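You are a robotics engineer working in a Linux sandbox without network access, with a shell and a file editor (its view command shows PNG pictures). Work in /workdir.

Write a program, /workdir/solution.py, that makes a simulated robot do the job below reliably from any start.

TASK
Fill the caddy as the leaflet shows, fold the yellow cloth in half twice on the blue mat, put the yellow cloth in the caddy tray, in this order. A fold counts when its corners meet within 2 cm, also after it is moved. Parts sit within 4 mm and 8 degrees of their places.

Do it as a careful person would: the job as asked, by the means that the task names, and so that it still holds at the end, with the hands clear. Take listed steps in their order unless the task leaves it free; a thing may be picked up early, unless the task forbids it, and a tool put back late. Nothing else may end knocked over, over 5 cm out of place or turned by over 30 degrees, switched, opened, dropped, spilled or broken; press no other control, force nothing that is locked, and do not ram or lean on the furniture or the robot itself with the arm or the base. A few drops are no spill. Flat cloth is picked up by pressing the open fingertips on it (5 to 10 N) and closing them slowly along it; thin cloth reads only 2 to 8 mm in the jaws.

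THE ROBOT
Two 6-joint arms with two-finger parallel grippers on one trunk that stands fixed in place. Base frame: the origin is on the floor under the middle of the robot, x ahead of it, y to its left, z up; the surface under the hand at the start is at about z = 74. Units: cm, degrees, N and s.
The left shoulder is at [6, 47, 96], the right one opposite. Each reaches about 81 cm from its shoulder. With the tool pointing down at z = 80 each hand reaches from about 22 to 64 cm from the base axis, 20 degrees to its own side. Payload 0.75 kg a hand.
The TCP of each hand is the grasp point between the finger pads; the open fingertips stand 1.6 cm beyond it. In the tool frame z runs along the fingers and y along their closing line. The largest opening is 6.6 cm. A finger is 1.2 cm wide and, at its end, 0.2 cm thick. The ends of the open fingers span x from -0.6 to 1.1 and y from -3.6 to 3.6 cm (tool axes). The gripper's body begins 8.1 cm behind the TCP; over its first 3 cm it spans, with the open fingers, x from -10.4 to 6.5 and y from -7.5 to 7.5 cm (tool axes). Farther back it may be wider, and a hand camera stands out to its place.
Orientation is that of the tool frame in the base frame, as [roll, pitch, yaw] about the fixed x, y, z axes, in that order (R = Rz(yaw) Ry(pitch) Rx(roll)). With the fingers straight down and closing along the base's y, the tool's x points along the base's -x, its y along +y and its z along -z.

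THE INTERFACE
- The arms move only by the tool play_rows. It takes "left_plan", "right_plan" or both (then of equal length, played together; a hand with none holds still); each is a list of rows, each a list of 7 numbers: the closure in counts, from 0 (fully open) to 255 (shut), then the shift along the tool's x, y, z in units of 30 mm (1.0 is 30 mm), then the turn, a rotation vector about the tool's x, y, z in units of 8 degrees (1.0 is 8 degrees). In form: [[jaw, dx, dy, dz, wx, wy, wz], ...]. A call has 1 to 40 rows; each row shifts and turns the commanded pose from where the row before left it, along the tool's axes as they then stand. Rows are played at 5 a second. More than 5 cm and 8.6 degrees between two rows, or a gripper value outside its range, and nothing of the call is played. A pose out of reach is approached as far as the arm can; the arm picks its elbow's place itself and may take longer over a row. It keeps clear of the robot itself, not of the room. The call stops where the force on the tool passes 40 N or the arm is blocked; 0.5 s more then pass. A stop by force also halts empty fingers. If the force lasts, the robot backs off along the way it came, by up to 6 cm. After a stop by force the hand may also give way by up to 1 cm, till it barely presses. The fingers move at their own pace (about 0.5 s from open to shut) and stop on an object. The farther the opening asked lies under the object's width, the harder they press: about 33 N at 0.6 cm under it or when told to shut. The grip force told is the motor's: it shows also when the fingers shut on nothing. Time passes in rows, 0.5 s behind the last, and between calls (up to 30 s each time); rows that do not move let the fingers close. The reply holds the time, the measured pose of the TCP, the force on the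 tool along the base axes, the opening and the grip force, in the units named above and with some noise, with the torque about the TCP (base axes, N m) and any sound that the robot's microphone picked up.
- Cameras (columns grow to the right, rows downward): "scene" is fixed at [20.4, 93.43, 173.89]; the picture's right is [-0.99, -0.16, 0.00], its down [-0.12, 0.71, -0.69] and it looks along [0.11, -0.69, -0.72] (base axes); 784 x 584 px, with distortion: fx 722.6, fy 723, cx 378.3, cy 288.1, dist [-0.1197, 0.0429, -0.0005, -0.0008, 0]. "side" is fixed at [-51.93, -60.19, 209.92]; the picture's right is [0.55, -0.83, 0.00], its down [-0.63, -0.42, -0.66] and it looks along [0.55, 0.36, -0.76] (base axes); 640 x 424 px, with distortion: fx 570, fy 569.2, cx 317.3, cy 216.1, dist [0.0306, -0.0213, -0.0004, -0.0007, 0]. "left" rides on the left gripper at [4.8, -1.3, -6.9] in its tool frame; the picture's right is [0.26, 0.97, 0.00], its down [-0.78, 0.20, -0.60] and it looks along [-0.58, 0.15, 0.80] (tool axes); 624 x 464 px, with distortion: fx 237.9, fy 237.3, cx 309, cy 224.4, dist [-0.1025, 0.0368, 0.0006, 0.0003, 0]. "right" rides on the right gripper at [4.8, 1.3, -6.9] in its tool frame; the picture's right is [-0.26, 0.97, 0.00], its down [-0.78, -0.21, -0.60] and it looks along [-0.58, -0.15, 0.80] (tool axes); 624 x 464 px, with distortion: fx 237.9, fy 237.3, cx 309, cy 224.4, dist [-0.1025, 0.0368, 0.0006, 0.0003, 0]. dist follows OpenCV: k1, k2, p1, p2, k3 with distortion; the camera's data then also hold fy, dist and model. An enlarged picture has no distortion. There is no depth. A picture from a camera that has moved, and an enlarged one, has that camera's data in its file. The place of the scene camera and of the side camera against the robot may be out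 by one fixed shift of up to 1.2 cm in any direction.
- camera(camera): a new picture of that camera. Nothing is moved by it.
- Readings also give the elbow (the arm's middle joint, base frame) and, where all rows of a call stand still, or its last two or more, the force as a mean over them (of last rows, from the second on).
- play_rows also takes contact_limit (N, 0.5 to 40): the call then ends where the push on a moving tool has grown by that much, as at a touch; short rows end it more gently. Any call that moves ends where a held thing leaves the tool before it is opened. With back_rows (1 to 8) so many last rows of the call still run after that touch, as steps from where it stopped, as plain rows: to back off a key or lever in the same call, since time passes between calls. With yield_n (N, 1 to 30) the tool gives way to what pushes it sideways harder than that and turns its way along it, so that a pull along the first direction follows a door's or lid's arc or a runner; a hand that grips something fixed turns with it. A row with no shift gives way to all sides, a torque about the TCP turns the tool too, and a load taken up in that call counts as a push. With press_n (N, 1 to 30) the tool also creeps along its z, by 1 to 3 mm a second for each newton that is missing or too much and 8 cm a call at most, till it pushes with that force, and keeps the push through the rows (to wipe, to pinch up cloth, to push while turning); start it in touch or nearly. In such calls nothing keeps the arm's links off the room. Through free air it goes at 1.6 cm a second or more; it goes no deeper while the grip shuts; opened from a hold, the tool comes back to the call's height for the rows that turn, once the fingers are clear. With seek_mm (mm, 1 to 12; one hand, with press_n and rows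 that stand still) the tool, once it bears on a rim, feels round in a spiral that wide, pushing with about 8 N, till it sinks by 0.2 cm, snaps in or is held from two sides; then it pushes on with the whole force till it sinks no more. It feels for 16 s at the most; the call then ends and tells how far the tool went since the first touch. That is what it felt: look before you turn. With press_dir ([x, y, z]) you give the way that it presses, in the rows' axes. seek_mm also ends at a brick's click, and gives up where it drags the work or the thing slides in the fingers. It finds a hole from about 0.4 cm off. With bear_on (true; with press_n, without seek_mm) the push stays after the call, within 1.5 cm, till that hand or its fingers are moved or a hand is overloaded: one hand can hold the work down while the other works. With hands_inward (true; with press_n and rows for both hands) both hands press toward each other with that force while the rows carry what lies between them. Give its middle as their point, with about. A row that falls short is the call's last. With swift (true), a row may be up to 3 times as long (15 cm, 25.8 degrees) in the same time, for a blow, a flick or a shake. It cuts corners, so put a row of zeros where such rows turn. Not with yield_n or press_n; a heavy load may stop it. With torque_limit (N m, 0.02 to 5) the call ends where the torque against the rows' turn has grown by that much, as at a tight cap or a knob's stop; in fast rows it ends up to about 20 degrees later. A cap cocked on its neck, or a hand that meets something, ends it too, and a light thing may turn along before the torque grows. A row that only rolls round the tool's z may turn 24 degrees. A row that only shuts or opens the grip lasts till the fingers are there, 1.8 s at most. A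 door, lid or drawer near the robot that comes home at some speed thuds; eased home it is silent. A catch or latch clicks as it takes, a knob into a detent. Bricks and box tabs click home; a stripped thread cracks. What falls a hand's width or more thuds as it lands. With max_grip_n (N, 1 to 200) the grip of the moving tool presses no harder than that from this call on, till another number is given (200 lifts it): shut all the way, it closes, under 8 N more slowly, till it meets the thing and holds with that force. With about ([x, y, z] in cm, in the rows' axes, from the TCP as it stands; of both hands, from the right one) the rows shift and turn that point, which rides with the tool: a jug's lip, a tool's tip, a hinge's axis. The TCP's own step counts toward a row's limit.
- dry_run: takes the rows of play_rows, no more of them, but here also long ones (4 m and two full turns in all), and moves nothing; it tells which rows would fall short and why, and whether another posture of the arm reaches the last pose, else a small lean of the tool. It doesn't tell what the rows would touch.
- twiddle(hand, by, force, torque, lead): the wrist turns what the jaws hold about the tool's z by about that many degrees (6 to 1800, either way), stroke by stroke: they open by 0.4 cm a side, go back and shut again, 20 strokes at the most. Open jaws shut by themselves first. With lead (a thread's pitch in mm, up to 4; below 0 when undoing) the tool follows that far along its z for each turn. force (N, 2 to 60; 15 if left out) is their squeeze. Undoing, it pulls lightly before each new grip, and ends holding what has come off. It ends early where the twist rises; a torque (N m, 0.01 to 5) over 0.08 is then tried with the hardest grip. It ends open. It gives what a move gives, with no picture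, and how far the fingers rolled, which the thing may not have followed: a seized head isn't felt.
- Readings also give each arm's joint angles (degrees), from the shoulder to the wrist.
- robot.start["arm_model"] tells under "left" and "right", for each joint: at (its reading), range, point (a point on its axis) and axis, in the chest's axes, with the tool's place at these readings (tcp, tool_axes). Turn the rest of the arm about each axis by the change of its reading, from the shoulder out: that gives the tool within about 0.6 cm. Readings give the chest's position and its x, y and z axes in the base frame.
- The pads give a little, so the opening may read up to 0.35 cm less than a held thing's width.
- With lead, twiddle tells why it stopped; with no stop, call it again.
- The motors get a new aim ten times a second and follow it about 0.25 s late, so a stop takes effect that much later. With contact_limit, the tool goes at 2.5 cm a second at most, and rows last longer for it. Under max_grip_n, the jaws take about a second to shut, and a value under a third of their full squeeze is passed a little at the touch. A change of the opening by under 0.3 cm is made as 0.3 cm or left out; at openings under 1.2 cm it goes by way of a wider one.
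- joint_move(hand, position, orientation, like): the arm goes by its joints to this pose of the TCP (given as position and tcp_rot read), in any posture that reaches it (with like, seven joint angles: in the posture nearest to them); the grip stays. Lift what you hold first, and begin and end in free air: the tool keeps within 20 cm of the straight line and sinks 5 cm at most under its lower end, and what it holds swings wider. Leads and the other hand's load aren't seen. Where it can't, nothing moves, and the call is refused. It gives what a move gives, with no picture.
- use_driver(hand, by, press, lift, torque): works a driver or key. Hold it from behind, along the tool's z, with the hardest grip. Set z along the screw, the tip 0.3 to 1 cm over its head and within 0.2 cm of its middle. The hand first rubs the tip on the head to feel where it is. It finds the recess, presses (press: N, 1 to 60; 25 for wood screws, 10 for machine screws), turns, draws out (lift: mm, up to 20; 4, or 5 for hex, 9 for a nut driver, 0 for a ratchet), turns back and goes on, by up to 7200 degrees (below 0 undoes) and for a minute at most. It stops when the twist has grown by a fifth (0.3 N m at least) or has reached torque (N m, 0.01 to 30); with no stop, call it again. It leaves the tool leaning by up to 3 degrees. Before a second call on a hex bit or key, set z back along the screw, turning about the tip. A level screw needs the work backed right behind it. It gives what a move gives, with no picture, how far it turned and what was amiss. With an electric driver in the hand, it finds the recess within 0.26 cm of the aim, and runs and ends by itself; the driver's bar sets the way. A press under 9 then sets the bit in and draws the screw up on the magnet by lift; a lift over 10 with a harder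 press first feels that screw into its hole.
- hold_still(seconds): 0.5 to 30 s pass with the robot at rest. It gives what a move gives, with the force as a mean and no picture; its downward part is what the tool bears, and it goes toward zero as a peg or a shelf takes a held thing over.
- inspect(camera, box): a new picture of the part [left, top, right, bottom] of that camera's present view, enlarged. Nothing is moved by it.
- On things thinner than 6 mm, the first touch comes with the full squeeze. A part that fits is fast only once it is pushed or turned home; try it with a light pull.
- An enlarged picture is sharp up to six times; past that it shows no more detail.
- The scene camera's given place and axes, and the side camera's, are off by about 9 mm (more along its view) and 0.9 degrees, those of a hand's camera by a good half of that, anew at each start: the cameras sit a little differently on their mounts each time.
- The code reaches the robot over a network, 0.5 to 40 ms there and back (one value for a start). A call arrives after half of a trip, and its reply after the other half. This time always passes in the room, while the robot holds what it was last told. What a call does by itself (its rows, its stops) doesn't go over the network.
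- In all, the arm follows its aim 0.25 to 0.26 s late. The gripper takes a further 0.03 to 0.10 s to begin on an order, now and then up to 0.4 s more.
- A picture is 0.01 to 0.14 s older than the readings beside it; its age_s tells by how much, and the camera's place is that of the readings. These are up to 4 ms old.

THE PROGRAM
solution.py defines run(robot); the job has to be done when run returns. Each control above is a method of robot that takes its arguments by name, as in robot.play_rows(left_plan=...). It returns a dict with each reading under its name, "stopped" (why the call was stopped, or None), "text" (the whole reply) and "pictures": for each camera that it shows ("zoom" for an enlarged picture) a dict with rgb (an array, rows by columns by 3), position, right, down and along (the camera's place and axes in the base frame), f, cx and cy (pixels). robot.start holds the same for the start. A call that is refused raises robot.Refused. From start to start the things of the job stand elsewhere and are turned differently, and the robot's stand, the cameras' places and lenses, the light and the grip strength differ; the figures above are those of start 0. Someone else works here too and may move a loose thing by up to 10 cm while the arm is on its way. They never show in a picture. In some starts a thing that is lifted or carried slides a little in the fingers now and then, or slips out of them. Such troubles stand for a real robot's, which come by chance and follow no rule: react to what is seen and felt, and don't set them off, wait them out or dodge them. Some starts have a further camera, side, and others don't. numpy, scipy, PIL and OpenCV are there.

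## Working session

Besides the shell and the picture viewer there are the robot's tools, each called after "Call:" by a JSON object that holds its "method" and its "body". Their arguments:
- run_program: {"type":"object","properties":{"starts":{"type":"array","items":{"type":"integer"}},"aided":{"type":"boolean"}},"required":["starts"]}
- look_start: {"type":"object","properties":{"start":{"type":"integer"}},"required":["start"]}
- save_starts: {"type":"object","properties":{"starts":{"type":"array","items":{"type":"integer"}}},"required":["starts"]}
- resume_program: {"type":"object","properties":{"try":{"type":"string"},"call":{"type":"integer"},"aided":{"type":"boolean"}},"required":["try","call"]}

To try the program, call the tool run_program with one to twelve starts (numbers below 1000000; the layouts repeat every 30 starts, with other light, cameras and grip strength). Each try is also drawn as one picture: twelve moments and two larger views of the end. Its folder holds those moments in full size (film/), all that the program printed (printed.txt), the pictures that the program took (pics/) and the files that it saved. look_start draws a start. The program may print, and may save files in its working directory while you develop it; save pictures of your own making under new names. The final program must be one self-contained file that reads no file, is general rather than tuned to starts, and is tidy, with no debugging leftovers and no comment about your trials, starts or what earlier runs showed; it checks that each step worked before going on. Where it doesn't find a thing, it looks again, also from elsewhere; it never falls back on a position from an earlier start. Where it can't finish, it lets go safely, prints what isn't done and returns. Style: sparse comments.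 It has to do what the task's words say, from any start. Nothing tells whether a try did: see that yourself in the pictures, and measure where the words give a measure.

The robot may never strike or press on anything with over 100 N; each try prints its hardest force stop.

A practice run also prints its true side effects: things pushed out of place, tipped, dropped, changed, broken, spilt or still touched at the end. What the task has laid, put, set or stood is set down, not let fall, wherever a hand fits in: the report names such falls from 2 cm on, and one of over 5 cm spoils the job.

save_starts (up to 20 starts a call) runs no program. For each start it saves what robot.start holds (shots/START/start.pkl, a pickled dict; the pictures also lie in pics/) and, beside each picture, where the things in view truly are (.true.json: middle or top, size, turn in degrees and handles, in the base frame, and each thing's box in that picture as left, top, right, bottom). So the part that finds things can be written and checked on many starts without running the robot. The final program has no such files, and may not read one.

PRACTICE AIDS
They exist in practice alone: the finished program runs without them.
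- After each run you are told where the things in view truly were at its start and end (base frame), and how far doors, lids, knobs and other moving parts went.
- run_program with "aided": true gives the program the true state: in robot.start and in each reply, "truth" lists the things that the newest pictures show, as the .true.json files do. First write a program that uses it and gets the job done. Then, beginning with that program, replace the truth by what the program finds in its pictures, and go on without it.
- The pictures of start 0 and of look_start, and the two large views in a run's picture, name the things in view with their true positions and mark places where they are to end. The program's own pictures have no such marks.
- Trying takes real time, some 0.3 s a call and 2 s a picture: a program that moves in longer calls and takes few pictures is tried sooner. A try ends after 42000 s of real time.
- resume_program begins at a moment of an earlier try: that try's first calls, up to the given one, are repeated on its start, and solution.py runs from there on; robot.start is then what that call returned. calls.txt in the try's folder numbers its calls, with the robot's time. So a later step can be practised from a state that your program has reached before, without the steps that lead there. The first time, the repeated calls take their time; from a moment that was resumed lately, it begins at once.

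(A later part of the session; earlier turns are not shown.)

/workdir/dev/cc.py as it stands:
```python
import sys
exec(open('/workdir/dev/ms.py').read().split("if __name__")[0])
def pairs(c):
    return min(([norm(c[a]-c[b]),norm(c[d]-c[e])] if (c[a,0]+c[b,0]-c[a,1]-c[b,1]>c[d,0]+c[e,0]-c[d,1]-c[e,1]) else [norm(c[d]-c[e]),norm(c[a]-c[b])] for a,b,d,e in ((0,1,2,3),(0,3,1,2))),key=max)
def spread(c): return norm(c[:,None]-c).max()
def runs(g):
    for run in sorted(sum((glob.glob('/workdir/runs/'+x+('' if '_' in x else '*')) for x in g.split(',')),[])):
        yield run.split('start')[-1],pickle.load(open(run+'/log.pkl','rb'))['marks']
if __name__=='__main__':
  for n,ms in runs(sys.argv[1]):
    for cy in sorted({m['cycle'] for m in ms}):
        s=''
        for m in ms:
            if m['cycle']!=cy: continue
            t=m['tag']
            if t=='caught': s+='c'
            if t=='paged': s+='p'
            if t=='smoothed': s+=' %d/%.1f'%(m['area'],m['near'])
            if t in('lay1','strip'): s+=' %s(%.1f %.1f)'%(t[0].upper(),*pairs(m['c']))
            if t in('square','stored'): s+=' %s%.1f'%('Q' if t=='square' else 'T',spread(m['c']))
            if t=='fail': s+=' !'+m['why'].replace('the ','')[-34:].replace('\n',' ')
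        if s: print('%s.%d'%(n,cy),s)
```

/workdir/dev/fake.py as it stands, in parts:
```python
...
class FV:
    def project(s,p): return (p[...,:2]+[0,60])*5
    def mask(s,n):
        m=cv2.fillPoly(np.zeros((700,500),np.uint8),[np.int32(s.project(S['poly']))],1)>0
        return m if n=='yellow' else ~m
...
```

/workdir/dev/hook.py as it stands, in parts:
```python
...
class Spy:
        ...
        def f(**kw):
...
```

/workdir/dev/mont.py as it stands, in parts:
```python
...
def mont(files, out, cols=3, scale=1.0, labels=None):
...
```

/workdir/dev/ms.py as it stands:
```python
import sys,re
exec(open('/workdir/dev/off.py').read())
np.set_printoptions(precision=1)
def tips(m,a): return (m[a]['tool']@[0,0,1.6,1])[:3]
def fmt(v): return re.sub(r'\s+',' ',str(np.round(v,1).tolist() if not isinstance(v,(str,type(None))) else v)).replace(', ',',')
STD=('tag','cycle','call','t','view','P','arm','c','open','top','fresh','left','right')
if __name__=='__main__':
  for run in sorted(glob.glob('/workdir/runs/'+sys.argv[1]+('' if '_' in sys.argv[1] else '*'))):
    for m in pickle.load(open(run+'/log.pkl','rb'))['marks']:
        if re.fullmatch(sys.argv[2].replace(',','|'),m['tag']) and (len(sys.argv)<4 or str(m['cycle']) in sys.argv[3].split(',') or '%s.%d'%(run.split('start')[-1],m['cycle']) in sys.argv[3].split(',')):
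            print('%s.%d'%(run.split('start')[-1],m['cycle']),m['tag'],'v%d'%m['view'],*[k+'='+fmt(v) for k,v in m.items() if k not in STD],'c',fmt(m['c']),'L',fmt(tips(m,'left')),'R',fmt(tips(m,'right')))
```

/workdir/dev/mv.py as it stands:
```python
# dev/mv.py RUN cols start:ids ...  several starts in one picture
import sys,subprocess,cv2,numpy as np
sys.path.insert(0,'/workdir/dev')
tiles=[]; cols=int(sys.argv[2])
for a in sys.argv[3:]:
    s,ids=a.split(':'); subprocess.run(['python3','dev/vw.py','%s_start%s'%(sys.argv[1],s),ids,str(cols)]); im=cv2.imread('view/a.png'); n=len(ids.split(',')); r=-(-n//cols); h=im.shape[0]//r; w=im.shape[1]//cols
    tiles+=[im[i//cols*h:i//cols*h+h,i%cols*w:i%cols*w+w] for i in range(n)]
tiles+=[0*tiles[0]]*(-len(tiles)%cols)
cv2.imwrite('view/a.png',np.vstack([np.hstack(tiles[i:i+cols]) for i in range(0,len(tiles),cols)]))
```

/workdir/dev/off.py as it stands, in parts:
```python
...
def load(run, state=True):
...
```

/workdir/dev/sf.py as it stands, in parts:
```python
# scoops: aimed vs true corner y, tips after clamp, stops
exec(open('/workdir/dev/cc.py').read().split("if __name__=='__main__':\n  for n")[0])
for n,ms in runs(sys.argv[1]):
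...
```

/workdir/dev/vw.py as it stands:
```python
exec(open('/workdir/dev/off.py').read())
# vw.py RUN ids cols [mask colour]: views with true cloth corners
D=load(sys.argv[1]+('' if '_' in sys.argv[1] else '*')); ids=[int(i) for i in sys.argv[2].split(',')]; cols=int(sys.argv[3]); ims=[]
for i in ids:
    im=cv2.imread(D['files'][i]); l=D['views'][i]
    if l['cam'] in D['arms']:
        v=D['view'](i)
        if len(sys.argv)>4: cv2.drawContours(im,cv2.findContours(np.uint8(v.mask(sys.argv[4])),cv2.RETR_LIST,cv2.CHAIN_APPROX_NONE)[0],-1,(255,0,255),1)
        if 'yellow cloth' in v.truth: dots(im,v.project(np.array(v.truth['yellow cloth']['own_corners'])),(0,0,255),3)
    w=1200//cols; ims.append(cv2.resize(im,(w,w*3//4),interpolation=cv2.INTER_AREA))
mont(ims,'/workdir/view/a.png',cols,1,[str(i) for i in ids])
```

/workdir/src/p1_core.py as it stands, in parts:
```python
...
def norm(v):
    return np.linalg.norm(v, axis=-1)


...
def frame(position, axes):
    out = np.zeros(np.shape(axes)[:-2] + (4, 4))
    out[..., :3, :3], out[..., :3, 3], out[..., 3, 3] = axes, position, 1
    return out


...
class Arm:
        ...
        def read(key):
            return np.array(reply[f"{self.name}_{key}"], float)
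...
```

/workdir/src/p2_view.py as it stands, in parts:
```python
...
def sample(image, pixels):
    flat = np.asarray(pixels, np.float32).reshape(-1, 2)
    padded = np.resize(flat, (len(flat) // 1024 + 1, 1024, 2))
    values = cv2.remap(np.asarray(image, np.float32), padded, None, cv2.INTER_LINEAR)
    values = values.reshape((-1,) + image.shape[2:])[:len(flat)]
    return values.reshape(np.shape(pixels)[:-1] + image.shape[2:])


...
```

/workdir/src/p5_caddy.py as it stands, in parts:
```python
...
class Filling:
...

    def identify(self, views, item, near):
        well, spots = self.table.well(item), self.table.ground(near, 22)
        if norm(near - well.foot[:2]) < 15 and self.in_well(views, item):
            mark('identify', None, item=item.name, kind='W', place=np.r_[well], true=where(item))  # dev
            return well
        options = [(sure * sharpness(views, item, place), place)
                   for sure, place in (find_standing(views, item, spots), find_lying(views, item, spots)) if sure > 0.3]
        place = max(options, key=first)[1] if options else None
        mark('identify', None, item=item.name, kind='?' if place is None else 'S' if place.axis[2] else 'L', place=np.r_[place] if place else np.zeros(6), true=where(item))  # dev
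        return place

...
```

View /workdir/view/a.png

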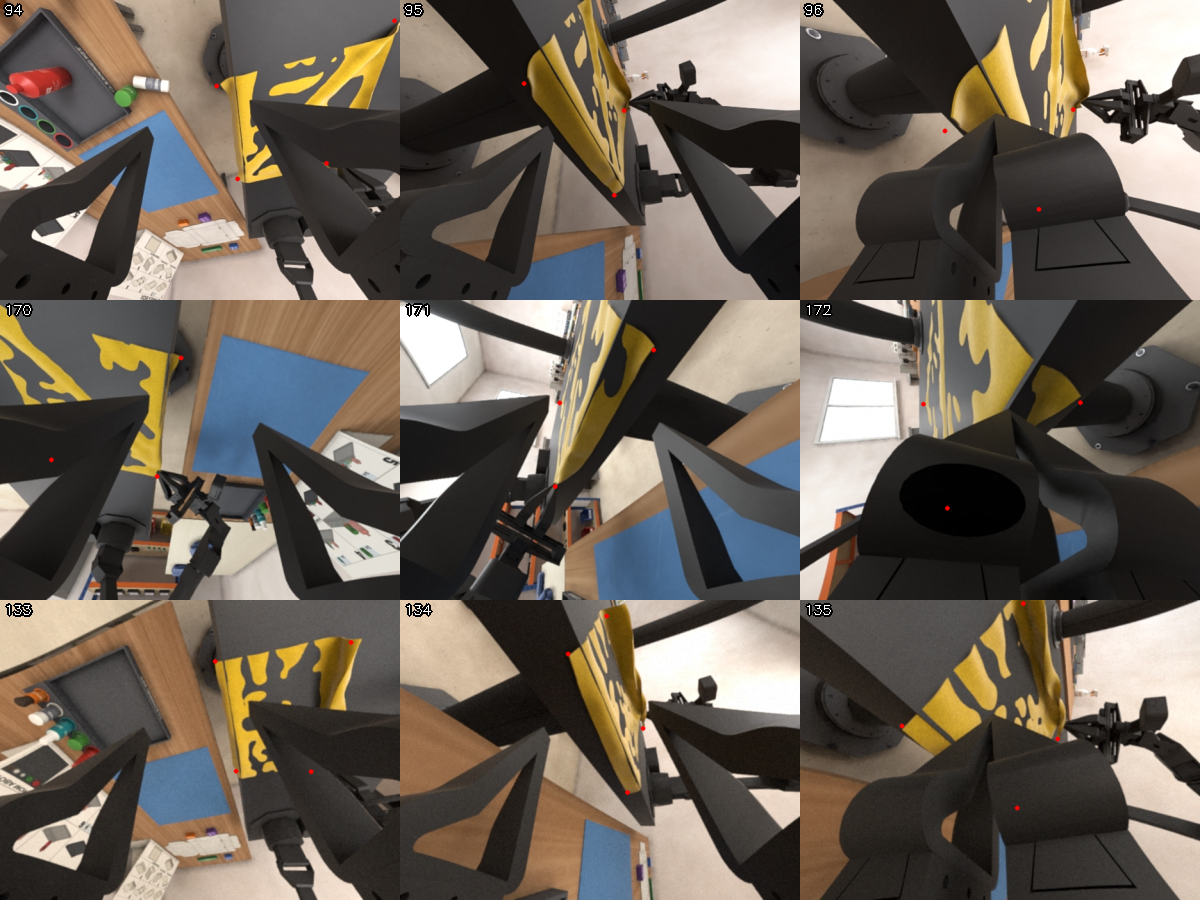

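```bash
cd /workdir; cat > dev/se.py <<'E'
# stand edge as seen from the overhang look, against the offset of a true corner
exec(open('/workdir/dev/cc.py').read().split("if __name__=='__main__':\n  for n")[0])
def edge(v,side,z):
    x=np.arange(13,23,.05); sp=np.stack(np.meshgrid(x,2+side*np.arange(16,25,.5),z),-1)[:,:,0]
    d=sample(v.mask('dark'),v.project(sp))>.5
    e=13+.05*d.sum(1); return np.median(e)-17.5,np.ptp(np.percentile(e,(20,80)))
for run in sorted(sum((glob.glob('/workdir/runs/%s_*'%r) for r in sys.argv[1].split(',')),[])):
    D=load(run.split('/')[-1]); s=''; g={'left':0,'right':0}
    i0=[m for m in D['marks'] if m['tag']=='identify' and m['kind']=='S']
    txt=open(run+'/log.txt').read()
    for a in('right','left'):
        E=[];C=[];RD=[]
        for i,m in enumerate(D['marks']):
            if m['tag']=='end' and D['views'][m['view']]['cam']==a:
                v=D['view'](m['view']-1); E.append(edge(v,v.arm.side,79)+(v.frame[0,3]-17.5,))
                v=D['view'](m['view']); RD.append(((v.arm.reading-v.arm.tool)@[0,3.3*v.arm.side,1.6,1])[:3])
        if E: s+=' | %s %s read-true %s guard %d'%(a[0],fmt(np.array(E)[:4,0]),fmt(np.mean(RD,0)),len(re.findall(a+' hand out.*robot.s body',txt)))+' c%.1f w%.1f'%(np.mean(E,0)[2],np.max(E,0)[1])
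    print(run[-3:],fmt(np.median([m['place'][:2]-m['true'][:2] for m in i0],0)),s)
E
python3 dev/se.py 132,135
```

```text
101 [0.1,0.7]  | r [5.5,5.5,5.5,5.5] read-true [-0.5,-0.9,-0.5] guard 0 c-1.8 w0.0 | l [5.5] read-true [0.7,-1.2,0.6] guard 0 c-1.6 w0.0
103 [0.0,0.3]  | r [0.7,5.0,3.4,2.5] read-true [-0.1,-0.1,-0.3] guard 0 c-1.5 w4.4
107 [0.6,-0.2]  | r [3.9,5.5,5.3] read-true [0.5,0.4,1.4] guard 0 c-1.1 w4.1 | l [2.1,3.4,3.1] read-true [0.6,0.2,1.4] guard 0 c-1.3 w0.9
110 [-0.2,0.1]  | r [0.4,0.5,0.7,1.0] read-true [0.1,0.1,-0.2] guard 0 c-2.1 w4.9 | l [4.5] read-true [0.5,-0.5,0.2] guard 0 c-1.0 w4.2
113 [-0.3,-0.4]  | r [1.3,4.0,2.3,0.3] read-true [0.1,0.9,-0.3] guard 0 c-1.0 w3.5 | l [1.1,1.1,1.3,1.2] read-true [0.6,0.5,0.8] guard 0 c-1.0 w0.2
118 [0.3,-0.3]  | r [5.5,5.5,5.5] read-true [0.6,0.4,1.1] guard 0 c-0.8 w0.0 | l [3.6,5.5,5.5] read-true [-0.5,0.7,-0.2] guard 0 c-0.9 w4.5
119 [-0.2,-0.2]  | r [3.4,3.3,3.1,0.6] read-true [-0.7,0.1,-1.3] guard 0 c-1.9 w3.3
120 [0.4,0.4]  | r [4.4,4.2,4.4,4.4] read-true [-0.0,-0.6,0.4] guard 0 c-1.6 w0.9 | l [5.5,5.5,5.5] read-true [0.0,-0.6,0.2] guard 0 c-1.5 w0.0
121 [0.2,0.1]  | r [2.3,0.8,2.9,2.9] read-true [0.2,-0.1,0.4] guard 0 c-1.3 w3.1 | l [4.7,3.5,0.9,1.0] read-true [0.2,-0.3,0.3] guard 0 c-1.1 w1.7
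124 [-0.2,0.1]  | r [5.5,5.5,5.5] read-true [-0.7,0.1,-1.8] guard 0 c-1.3 w0.0
126 [-0.1,-0.2]  | r [4.3,5.5,5.5] read-true [0.4,0.7,0.0] guard 0 c-1.6 w4.1 | l [1.6,1.8,1.7] read-true [-0.1,0.5,-0.2] guard 0 c-1.3 w1.2
128 [-0.1,-0.1]  | r [3.4] read-true [1.2,0.6,1.5] guard 0 c-0.7 w2.0 | l [0.4] read-true [0.7,-0.6,0.7] guard 0 c-1.0 w3.3
130 [0.2,0.1]  | r [5.5,5.1,2.8,3.9] read-true [-0.4,-0.2,-0.2] guard 7 c3.6 w4.9 | l [3.3,3.4,5.5,4.7] read-true [0.3,-0.3,0.7] guard 0 c4.4 w5.9
131 [0.1,0.6]  | r [5.5,5.5,5.5,5.5] read-true [-0.4,-0.9,-0.4] guard 15 c3.6 w2.3 | l [5.5,5.5,5.5] read-true [0.9,-1.1,0.7] guard 0 c4.0 w0.0
132 [0.4,-0.8]  | r [2.9,2.4,2.0] read-true [-0.4,0.5,0.0] guard 2 c4.0 w6.0 | l [1.5,5.5,5.5,5.5] read-true [-0.4,1.4,0.6] guard 5 c3.8 w5.8
133 [-0.0,0.3]  | r [5.5,5.5,5.5,5.5] read-true [-0.3,-0.1,-0.3] guard 3 c3.7 w4.9 | l [1.1,1.1,1.2,1.3] read-true [1.1,-0.7,1.0] guard 0 c4.1 w4.5
134 [0.4,0.1]  | r [1.8,2.0,2.5] read-true [-0.4,-0.7,-0.2] guard 2 c3.5 w6.3 | l [1.4,1.4,1.4] read-true [-0.3,0.1,0.1] guard 2 c4.2 w2.0
135 [-0.9,-0.3] 
139 [-0.8,-0.5]  | r [5.5,5.5,5.5,5.5] read-true [0.1,1.0,-0.9] guard 1 c3.7 w4.5
140 [-0.2,0.1]  | r [3.5,5.5] read-true [0.1,0.1,-0.2] guard 0 c3.7 w7.7 | l [5.1,5.5,5.5,5.5] read-true [0.5,-0.5,0.2] guard 0 c3.4 w5.8
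141 [0.1,0.1]  | r [5.4,5.5,5.5,5.5] read-true [-0.7,-0.6,-0.8] guard 13 c3.6 w5.5
147 [0.5,0.1]  | r [3.2,3.7,3.8] read-true [1.1,0.0,1.9] guard 0 c3.7 w5.2 | l [2.1,2.1,2.1] read-true [0.3,-0.2,0.7] guard 0 c4.2 w1.1
148 [0.3,-0.3]  | r [5.5,5.5,5.5,5.5] read-true [0.6,0.5,1.0] guard 0 c4.2 w4.3 | l [5.5,5.5,5.5,5.5] read-true [-0.5,0.7,-0.2] guard 9 c3.9 w4.8
149 [-0.3,-0.3]  | r [4.2] read-true [-0.7,0.1,-1.3] guard 6 c4.0 w4.6 | l [0.6,0.5,0.5] read-true [-0.6,0.9,-0.7] guard 6 c3.5 w0.8
```

```bash
cd /workdir; cat > /tmp/a.py <<'E'
exec(open('/workdir/dev/cc.py').read().split("if __name__=='__main__':\n  for n")[0])
ims=[]
for r,i in (('141',134),('139',89),('140',165),('147',149)):
    D=load('135_start'+r)
    for k in (i-1,i,i+1):
        v=D['view'](k); y=2+v.arm.side*np.arange(0,30,.075); 
        if k<i: sp=np.stack(np.meshgrid(np.arange(13.5,21.5,.04),y,83.),-1)[:,:,0].transpose(1,0,2)
        else: sp=np.stack(np.meshgrid(17.5,y,np.arange(85,75,-.05)),-1)[:,0].transpose(1,0,2)
        im=np.uint8(255*(sample(bgr(v),v.project(sp))/255)**.55); im[100 if k<i else 40,::6]=(0,0,255); ims.append(im)
        if k>=i: im[140,::6]=(0,255,0)
        print(fmt(v.frame[:3,3]-[17.5,0,83]),end='')
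mont(ims,'/workdir/view/a.png',3,1,['']*len(ims))
E
python3 /tmp/a.py
```

```text
[3.7,-17.3,28.3][13.2,-16.5,4.4][3.7,-16.7,9.0][3.8,-17.5,28.6][13.4,-13.4,9.4][5.6,-14.0,5.7][3.6,20.9,27.4][12.8,20.5,4.4][5.2,21.3,5.7][3.8,-17.9,28.8][13.8,-16.5,4.9][5.5,-17.6,6.3]
```

View /workdir/view/a.png

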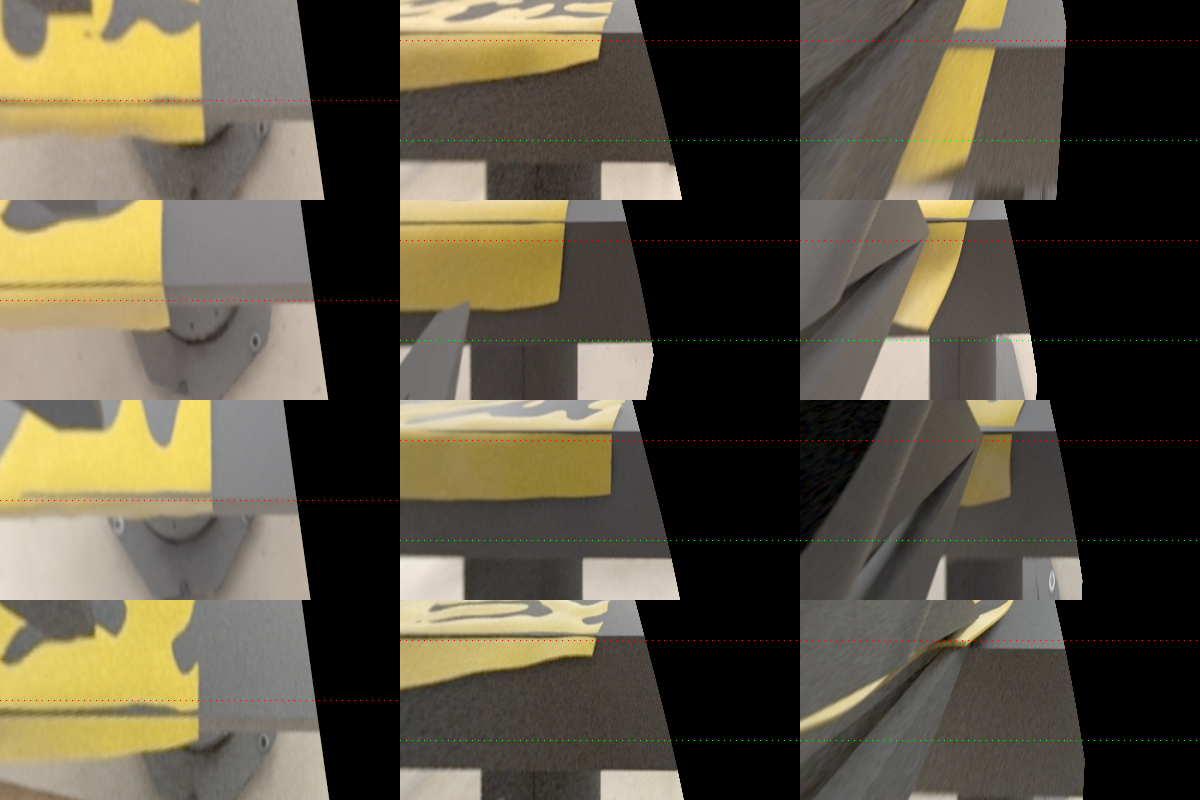

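```bash
cd /workdir; cat > dev/pt.py <<'E'
# what follows the page turn: grip distances to true corners, gaps, spans
exec(open('/workdir/dev/cc.py').read().split("if __name__=='__main__':\n  for n")[0])
def held(m): return ' '.join('%s%d:%.0f/g%.1f'%(a[0].upper(),norm(m['c']-tips(m,a)).argmin(),norm(m['c']-tips(m,a)).min(),10*m[a]['gap']) for a in('right','left'))
for n,ms in runs(sys.argv[1]):
    s='';on=False
    for m in ms:
        t=m['tag']
        if t=='caught' and not on: on=True; s+='\n%s.%d'%(n,m['cycle'])
        if not on: continue
        if t=='stretched': s+=' [%.0f %s v%d]'%(m['span'],held(m),m['view'])
        if t=='trail': f=m['c'][np.argsort(norm(m['c'][:,:2]-m['spot']))[:2]]; s+=' v%d%s'%(m['view'],fmt(norm(f[:,:2]-m['spot'])))
        if t=='pinched': s+=' o%.1f'%m['opening']
        if t=='tail': c=m['c']; f=c[np.argsort(c[:,0])[2:]]; f=f[np.argsort(f[:,1])]; s+=' h%s'%fmt(f[:,0]-m['behind']); on=False
        if t=='fail': s+=' !%s %.0f %s v%d'%(m['why'][4:20],norm(tips(m,'left')-tips(m,'right')),held(m),m['view']); on=False
    print(s,end='')
E
python3 dev/pt.py 135
```

```text
130.1 [38 R1:4/g5.6 L3:4/g0.2 v92] v94[3.4,4.1] o2.8 [27 R1:4/g1.6 L2:2/g2.0 v98] h[24.8,25.8]
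130.2 [41 R1:2/g1.4 L3:3/g0.4 v159] v161[3.0,3.9] o2.8 [28 R1:2/g1.6 L0:2/g1.2 v165] h[26.3,23.7]
131.1 [39 R1:3/g1.7 L3:2/g1.5 v90] v92[2.1,5.0] o2.8 [29 R1:3/g1.7 L2:2/g1.7 v96] h[24.8,28.6]
131.2 [40 R0:3/g1.5 L2:1/g1.7 v185] v187[4.4,4.7] o2.8 [24 R0:3/g1.5 L3:3/g7.0 v191] h[21.7,25.6]
132.1 !hands do not bot 48 R2:4/g2.0 L2:50/g0.7 v76
132.2 [41 R0:4/g1.4 L2:3/g1.6 v97] v99[2.2,3.4] o2.8 !hands do not bot 35 R0:3/g1.4 L0:32/g0.4 v103
132.3 [41 R2:2/g1.3 L0:4/g1.4 v123] v125[2.8,3.2] o2.8 o3.1 [27 R2:2/g1.3 L3:4/g2.0 v131] h[25.3,21.0]
132.4 [37 R1:2/g2.0 L3:3/g1.8 v162] v164[3.6,5.7] o2.8 o3.1 [25 R1:2/g2.2 L2:2/g2.2 v170] h[24.5,16.1]
133.1 [41 R2:2/g1.6 L0:2/g1.6 v81] v83[3.9,4.2] o2.8 !hands do not bot 36 R2:3/g1.6 L2:36/g0.9 v87
133.2 [41 R0:3/g1.6 L2:3/g0.3 v108] v110[1.9,4.1] o2.8 [26 R0:3/g1.5 L0:29/g0.0 v114] !left hand does n 25 R0:3/g1.5 L0:28/g0.0 v115
133.3 [41 R2:2/g1.6 L0:2/g1.6 v136] v138[2.8,4.3] o2.8 o3.1 [26 R2:2/g1.6 L3:2/g2.1 v144] h[24.6,25.0]
134.1 [41 R1:4/g1.6 L3:3/g0.0 v82] v84[1.0,3.8] o2.8 o3.1 o3.4 [25 R1:4/g1.6 L0:2/g3.9 v92] h[21.8,13.3]
134.3 [42 R0:3/g1.3 L2:2/g2.3 v127] v129[3.3,4.1] o2.8 [27 R0:3/g1.3 L1:2/g2.1 v133] h[24.3,23.8]
135.1 [40 R2:4/g1.4 L0:3/g1.7 v82] v84[3.9,4.6] o2.8 o3.1 o3.4 [25 R2:4/g1.4 L3:3/g3.4 v92] h[14.0,22.6]
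135.2 [41 R0:2/g2.0 L2:3/g1.4 v122] v124[4.4,4.6] o2.8 o3.1 [25 R0:2/g2.0 L1:4/g3.7 v130] h[15.0,23.7]
135.5 !ve was stopped 32 R3:8/g0.0 L1:4/g1.4 v175
139.1 [41 R0:2/g2.0 L2:2/g1.9 v77] v79[3.6,4.5] o2.8 [26 R0:2/g1.9 L1:3/g2.0 v83] h[25.9,25.6]
139.2 [41 R1:2/g1.7 L3:2/g1.9 v117] v119[4.5,4.7] o2.8 [27 R1:2/g1.7 L0:5/g1.4 v123] h[25.9,21.8]
139.3 [38 R1:4/g1.9 L3:3/g1.9 v156] v158[4.7,4.8] o2.8 [24 R1:3/g1.9 L2:3/g4.4 v162] h[23.0,13.5]
140.1 [41 R2:3/g0.4 L0:4/g1.1 v81] v83[4.2,4.6] o2.8 o3.1 o3.4 [25 R2:3/g0.4 L3:4/g3.1 v91] !right hand does  24 R2:3/g0.2 L3:4/g3.1 v92
140.2 !hands do not bot 48 R0:4/g0.0 L0:51/g0.0 v115
140.3 [42 R2:3/g1.0 L0:3/g1.3 v136] v138[1.8,4.4] o2.8 o3.1 [27 R2:2/g1.0 L3:3/g2.2 v144] h[26.3,23.7]
141.1 !hanging cloth's  39 R0:52/g0.0 L0:17/g65.9 v85
141.2 [35 R1:3/g2.2 L3:2/g1.3 v120] v122[4.2,4.2] o2.8 o3.1 [26 R1:2/g2.2 L0:4/g2.6 v128] h[19.9,23.6]
141.3 [40 R1:3/g1.3 L3:2/g1.6 v162] v164[4.1,4.2] o2.8 o3.1 [24 R1:3/g1.6 L0:3/g2.6 v170] h[20.2,25.2]
147.1 [36 R1:3/g9.0 L3:4/g0.0 v81] v83[1.5,3.9] o2.8 o3.1 !left hand does n 17 R1:4/g9.0 L1:20/g0.0 v89
147.2 [40 R3:2/g1.7 L1:2/g2.0 v110] v112[3.9,4.0] o2.8 !hands do not bot 36 R3:2/g1.7 L3:38/g0.3 v116
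147.3 [39 R1:2/g1.7 L3:4/g0.0 v135] v137[2.2,3.8] o2.8 o3.1 [26 R1:2/g1.7 L2:2/g1.7 v143] h[20.4,23.7]
148.1 [34 R1:2/g1.8 L3:6/g1.7 v91] v93[4.0,7.0] o2.8 [25 R1:2/g1.8 L2:3/g1.4 v97] h[26.4,26.1]
148.2 [40 R1:2/g1.8 L3:3/g1.4 v172] v174[2.9,4.0] o2.8 o3.1 o3.4 [28 R1:1/g1.8 L0:1/g2.5 v182] h[25.7,24.2]
149.1 [42 R0:3/g0.7 L2:3/g1.2 v90] v92[3.2,4.1] o2.8 o3.1 o3.4 [27 R0:3/g0.5 L1:3/g2.9 v100] h[14.9,21.6]
149.2 [41 R2:2/g1.2 L0:3/g1.7 v130] v132[2.9,3.3] o2.8 [27 R2:2/g1.2 L3:2/g1.9 v136] h[26.3,24.7]
149.3 [40 R2:3/g1.7 L0:3/g1.2 v175] v177[3.6,3.9] o2.8 o3.1 [25 R2:2/g1.7 L1:3/g2.2 v183] h[12.4,23.7]
```

```bash
cd /workdir; cat > /tmp/a.py <<'E'
exec(open('/workdir/dev/pt.py').read().split("\nfor n,ms")[0])
for n,ms in runs('135,132'):
    for i,m in enumerate(ms):
        if m['tag']=='caught' and ms[i+1]['tag']=='stretched': print('%.0f>%.0f'%(norm(tips(m,'left')-tips(m,'right')),ms[i+1]['span']),end=' ')
print()
for n,ms in runs('135,132'):
    for i,m in enumerate(ms):
        if m['tag']=='paged' and 'tail' not in [x['tag'] for x in ms[i:i+3]]: print(n,m['cycle'],m['view'],fmt(ms[i-1]['gap']),held(m),'->',held(ms[i+1]))
E
python3 /tmp/a.py; python3 dev/mv.py 135 4 134:84,91,92,95 135:84,91,92,95 139:158,161,162,165 149:177,182,183,186 133:83,85,86,87
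```

```text
33>40 36>42 37>42 31>38 34>40 36>40 34>42 34>41 34>41 33>41 34>42 35>39 35>42 32>41 33>40 34>41 35>41 35>41 33>38 35>41 34>39 33>40 36>41 33>41 28>37 37>41 35>41 35>41 34>41 34>42 33>40 34>41 34>41 34>41 30>38 34>41 36>42 30>35 32>40 35>36 35>40 35>39 31>34 34>40 35>42 34>41 33>40 
128 3 170 [8.6] R2:3/g1.2 L1:3/g8.6 -> R2:3/g1.2 L2:22/g0.0
132 2 102 [7.4] R0:3/g1.4 L1:19/g0.4 -> R0:3/g1.4 L0:32/g0.4
133 1 86 [7.5] R2:3/g1.6 L3:4/g7.5 -> R2:3/g1.6 L2:36/g0.9
133 2 113 [2.0] R0:3/g1.5 L1:3/g2.0 -> R0:3/g1.5 L0:29/g0.0
140 1 90 [3.1] R2:4/g0.4 L3:4/g3.1 -> R2:3/g0.4 L3:4/g3.1
147 1 88 [7.8] R1:4/g9.0 L2:4/g7.6 -> R1:4/g9.0 L1:20/g0.0
147 2 115 [8.4] R3:2/g1.7 L0:3/g8.4 -> R3:2/g1.7 L3:38/g0.3
```

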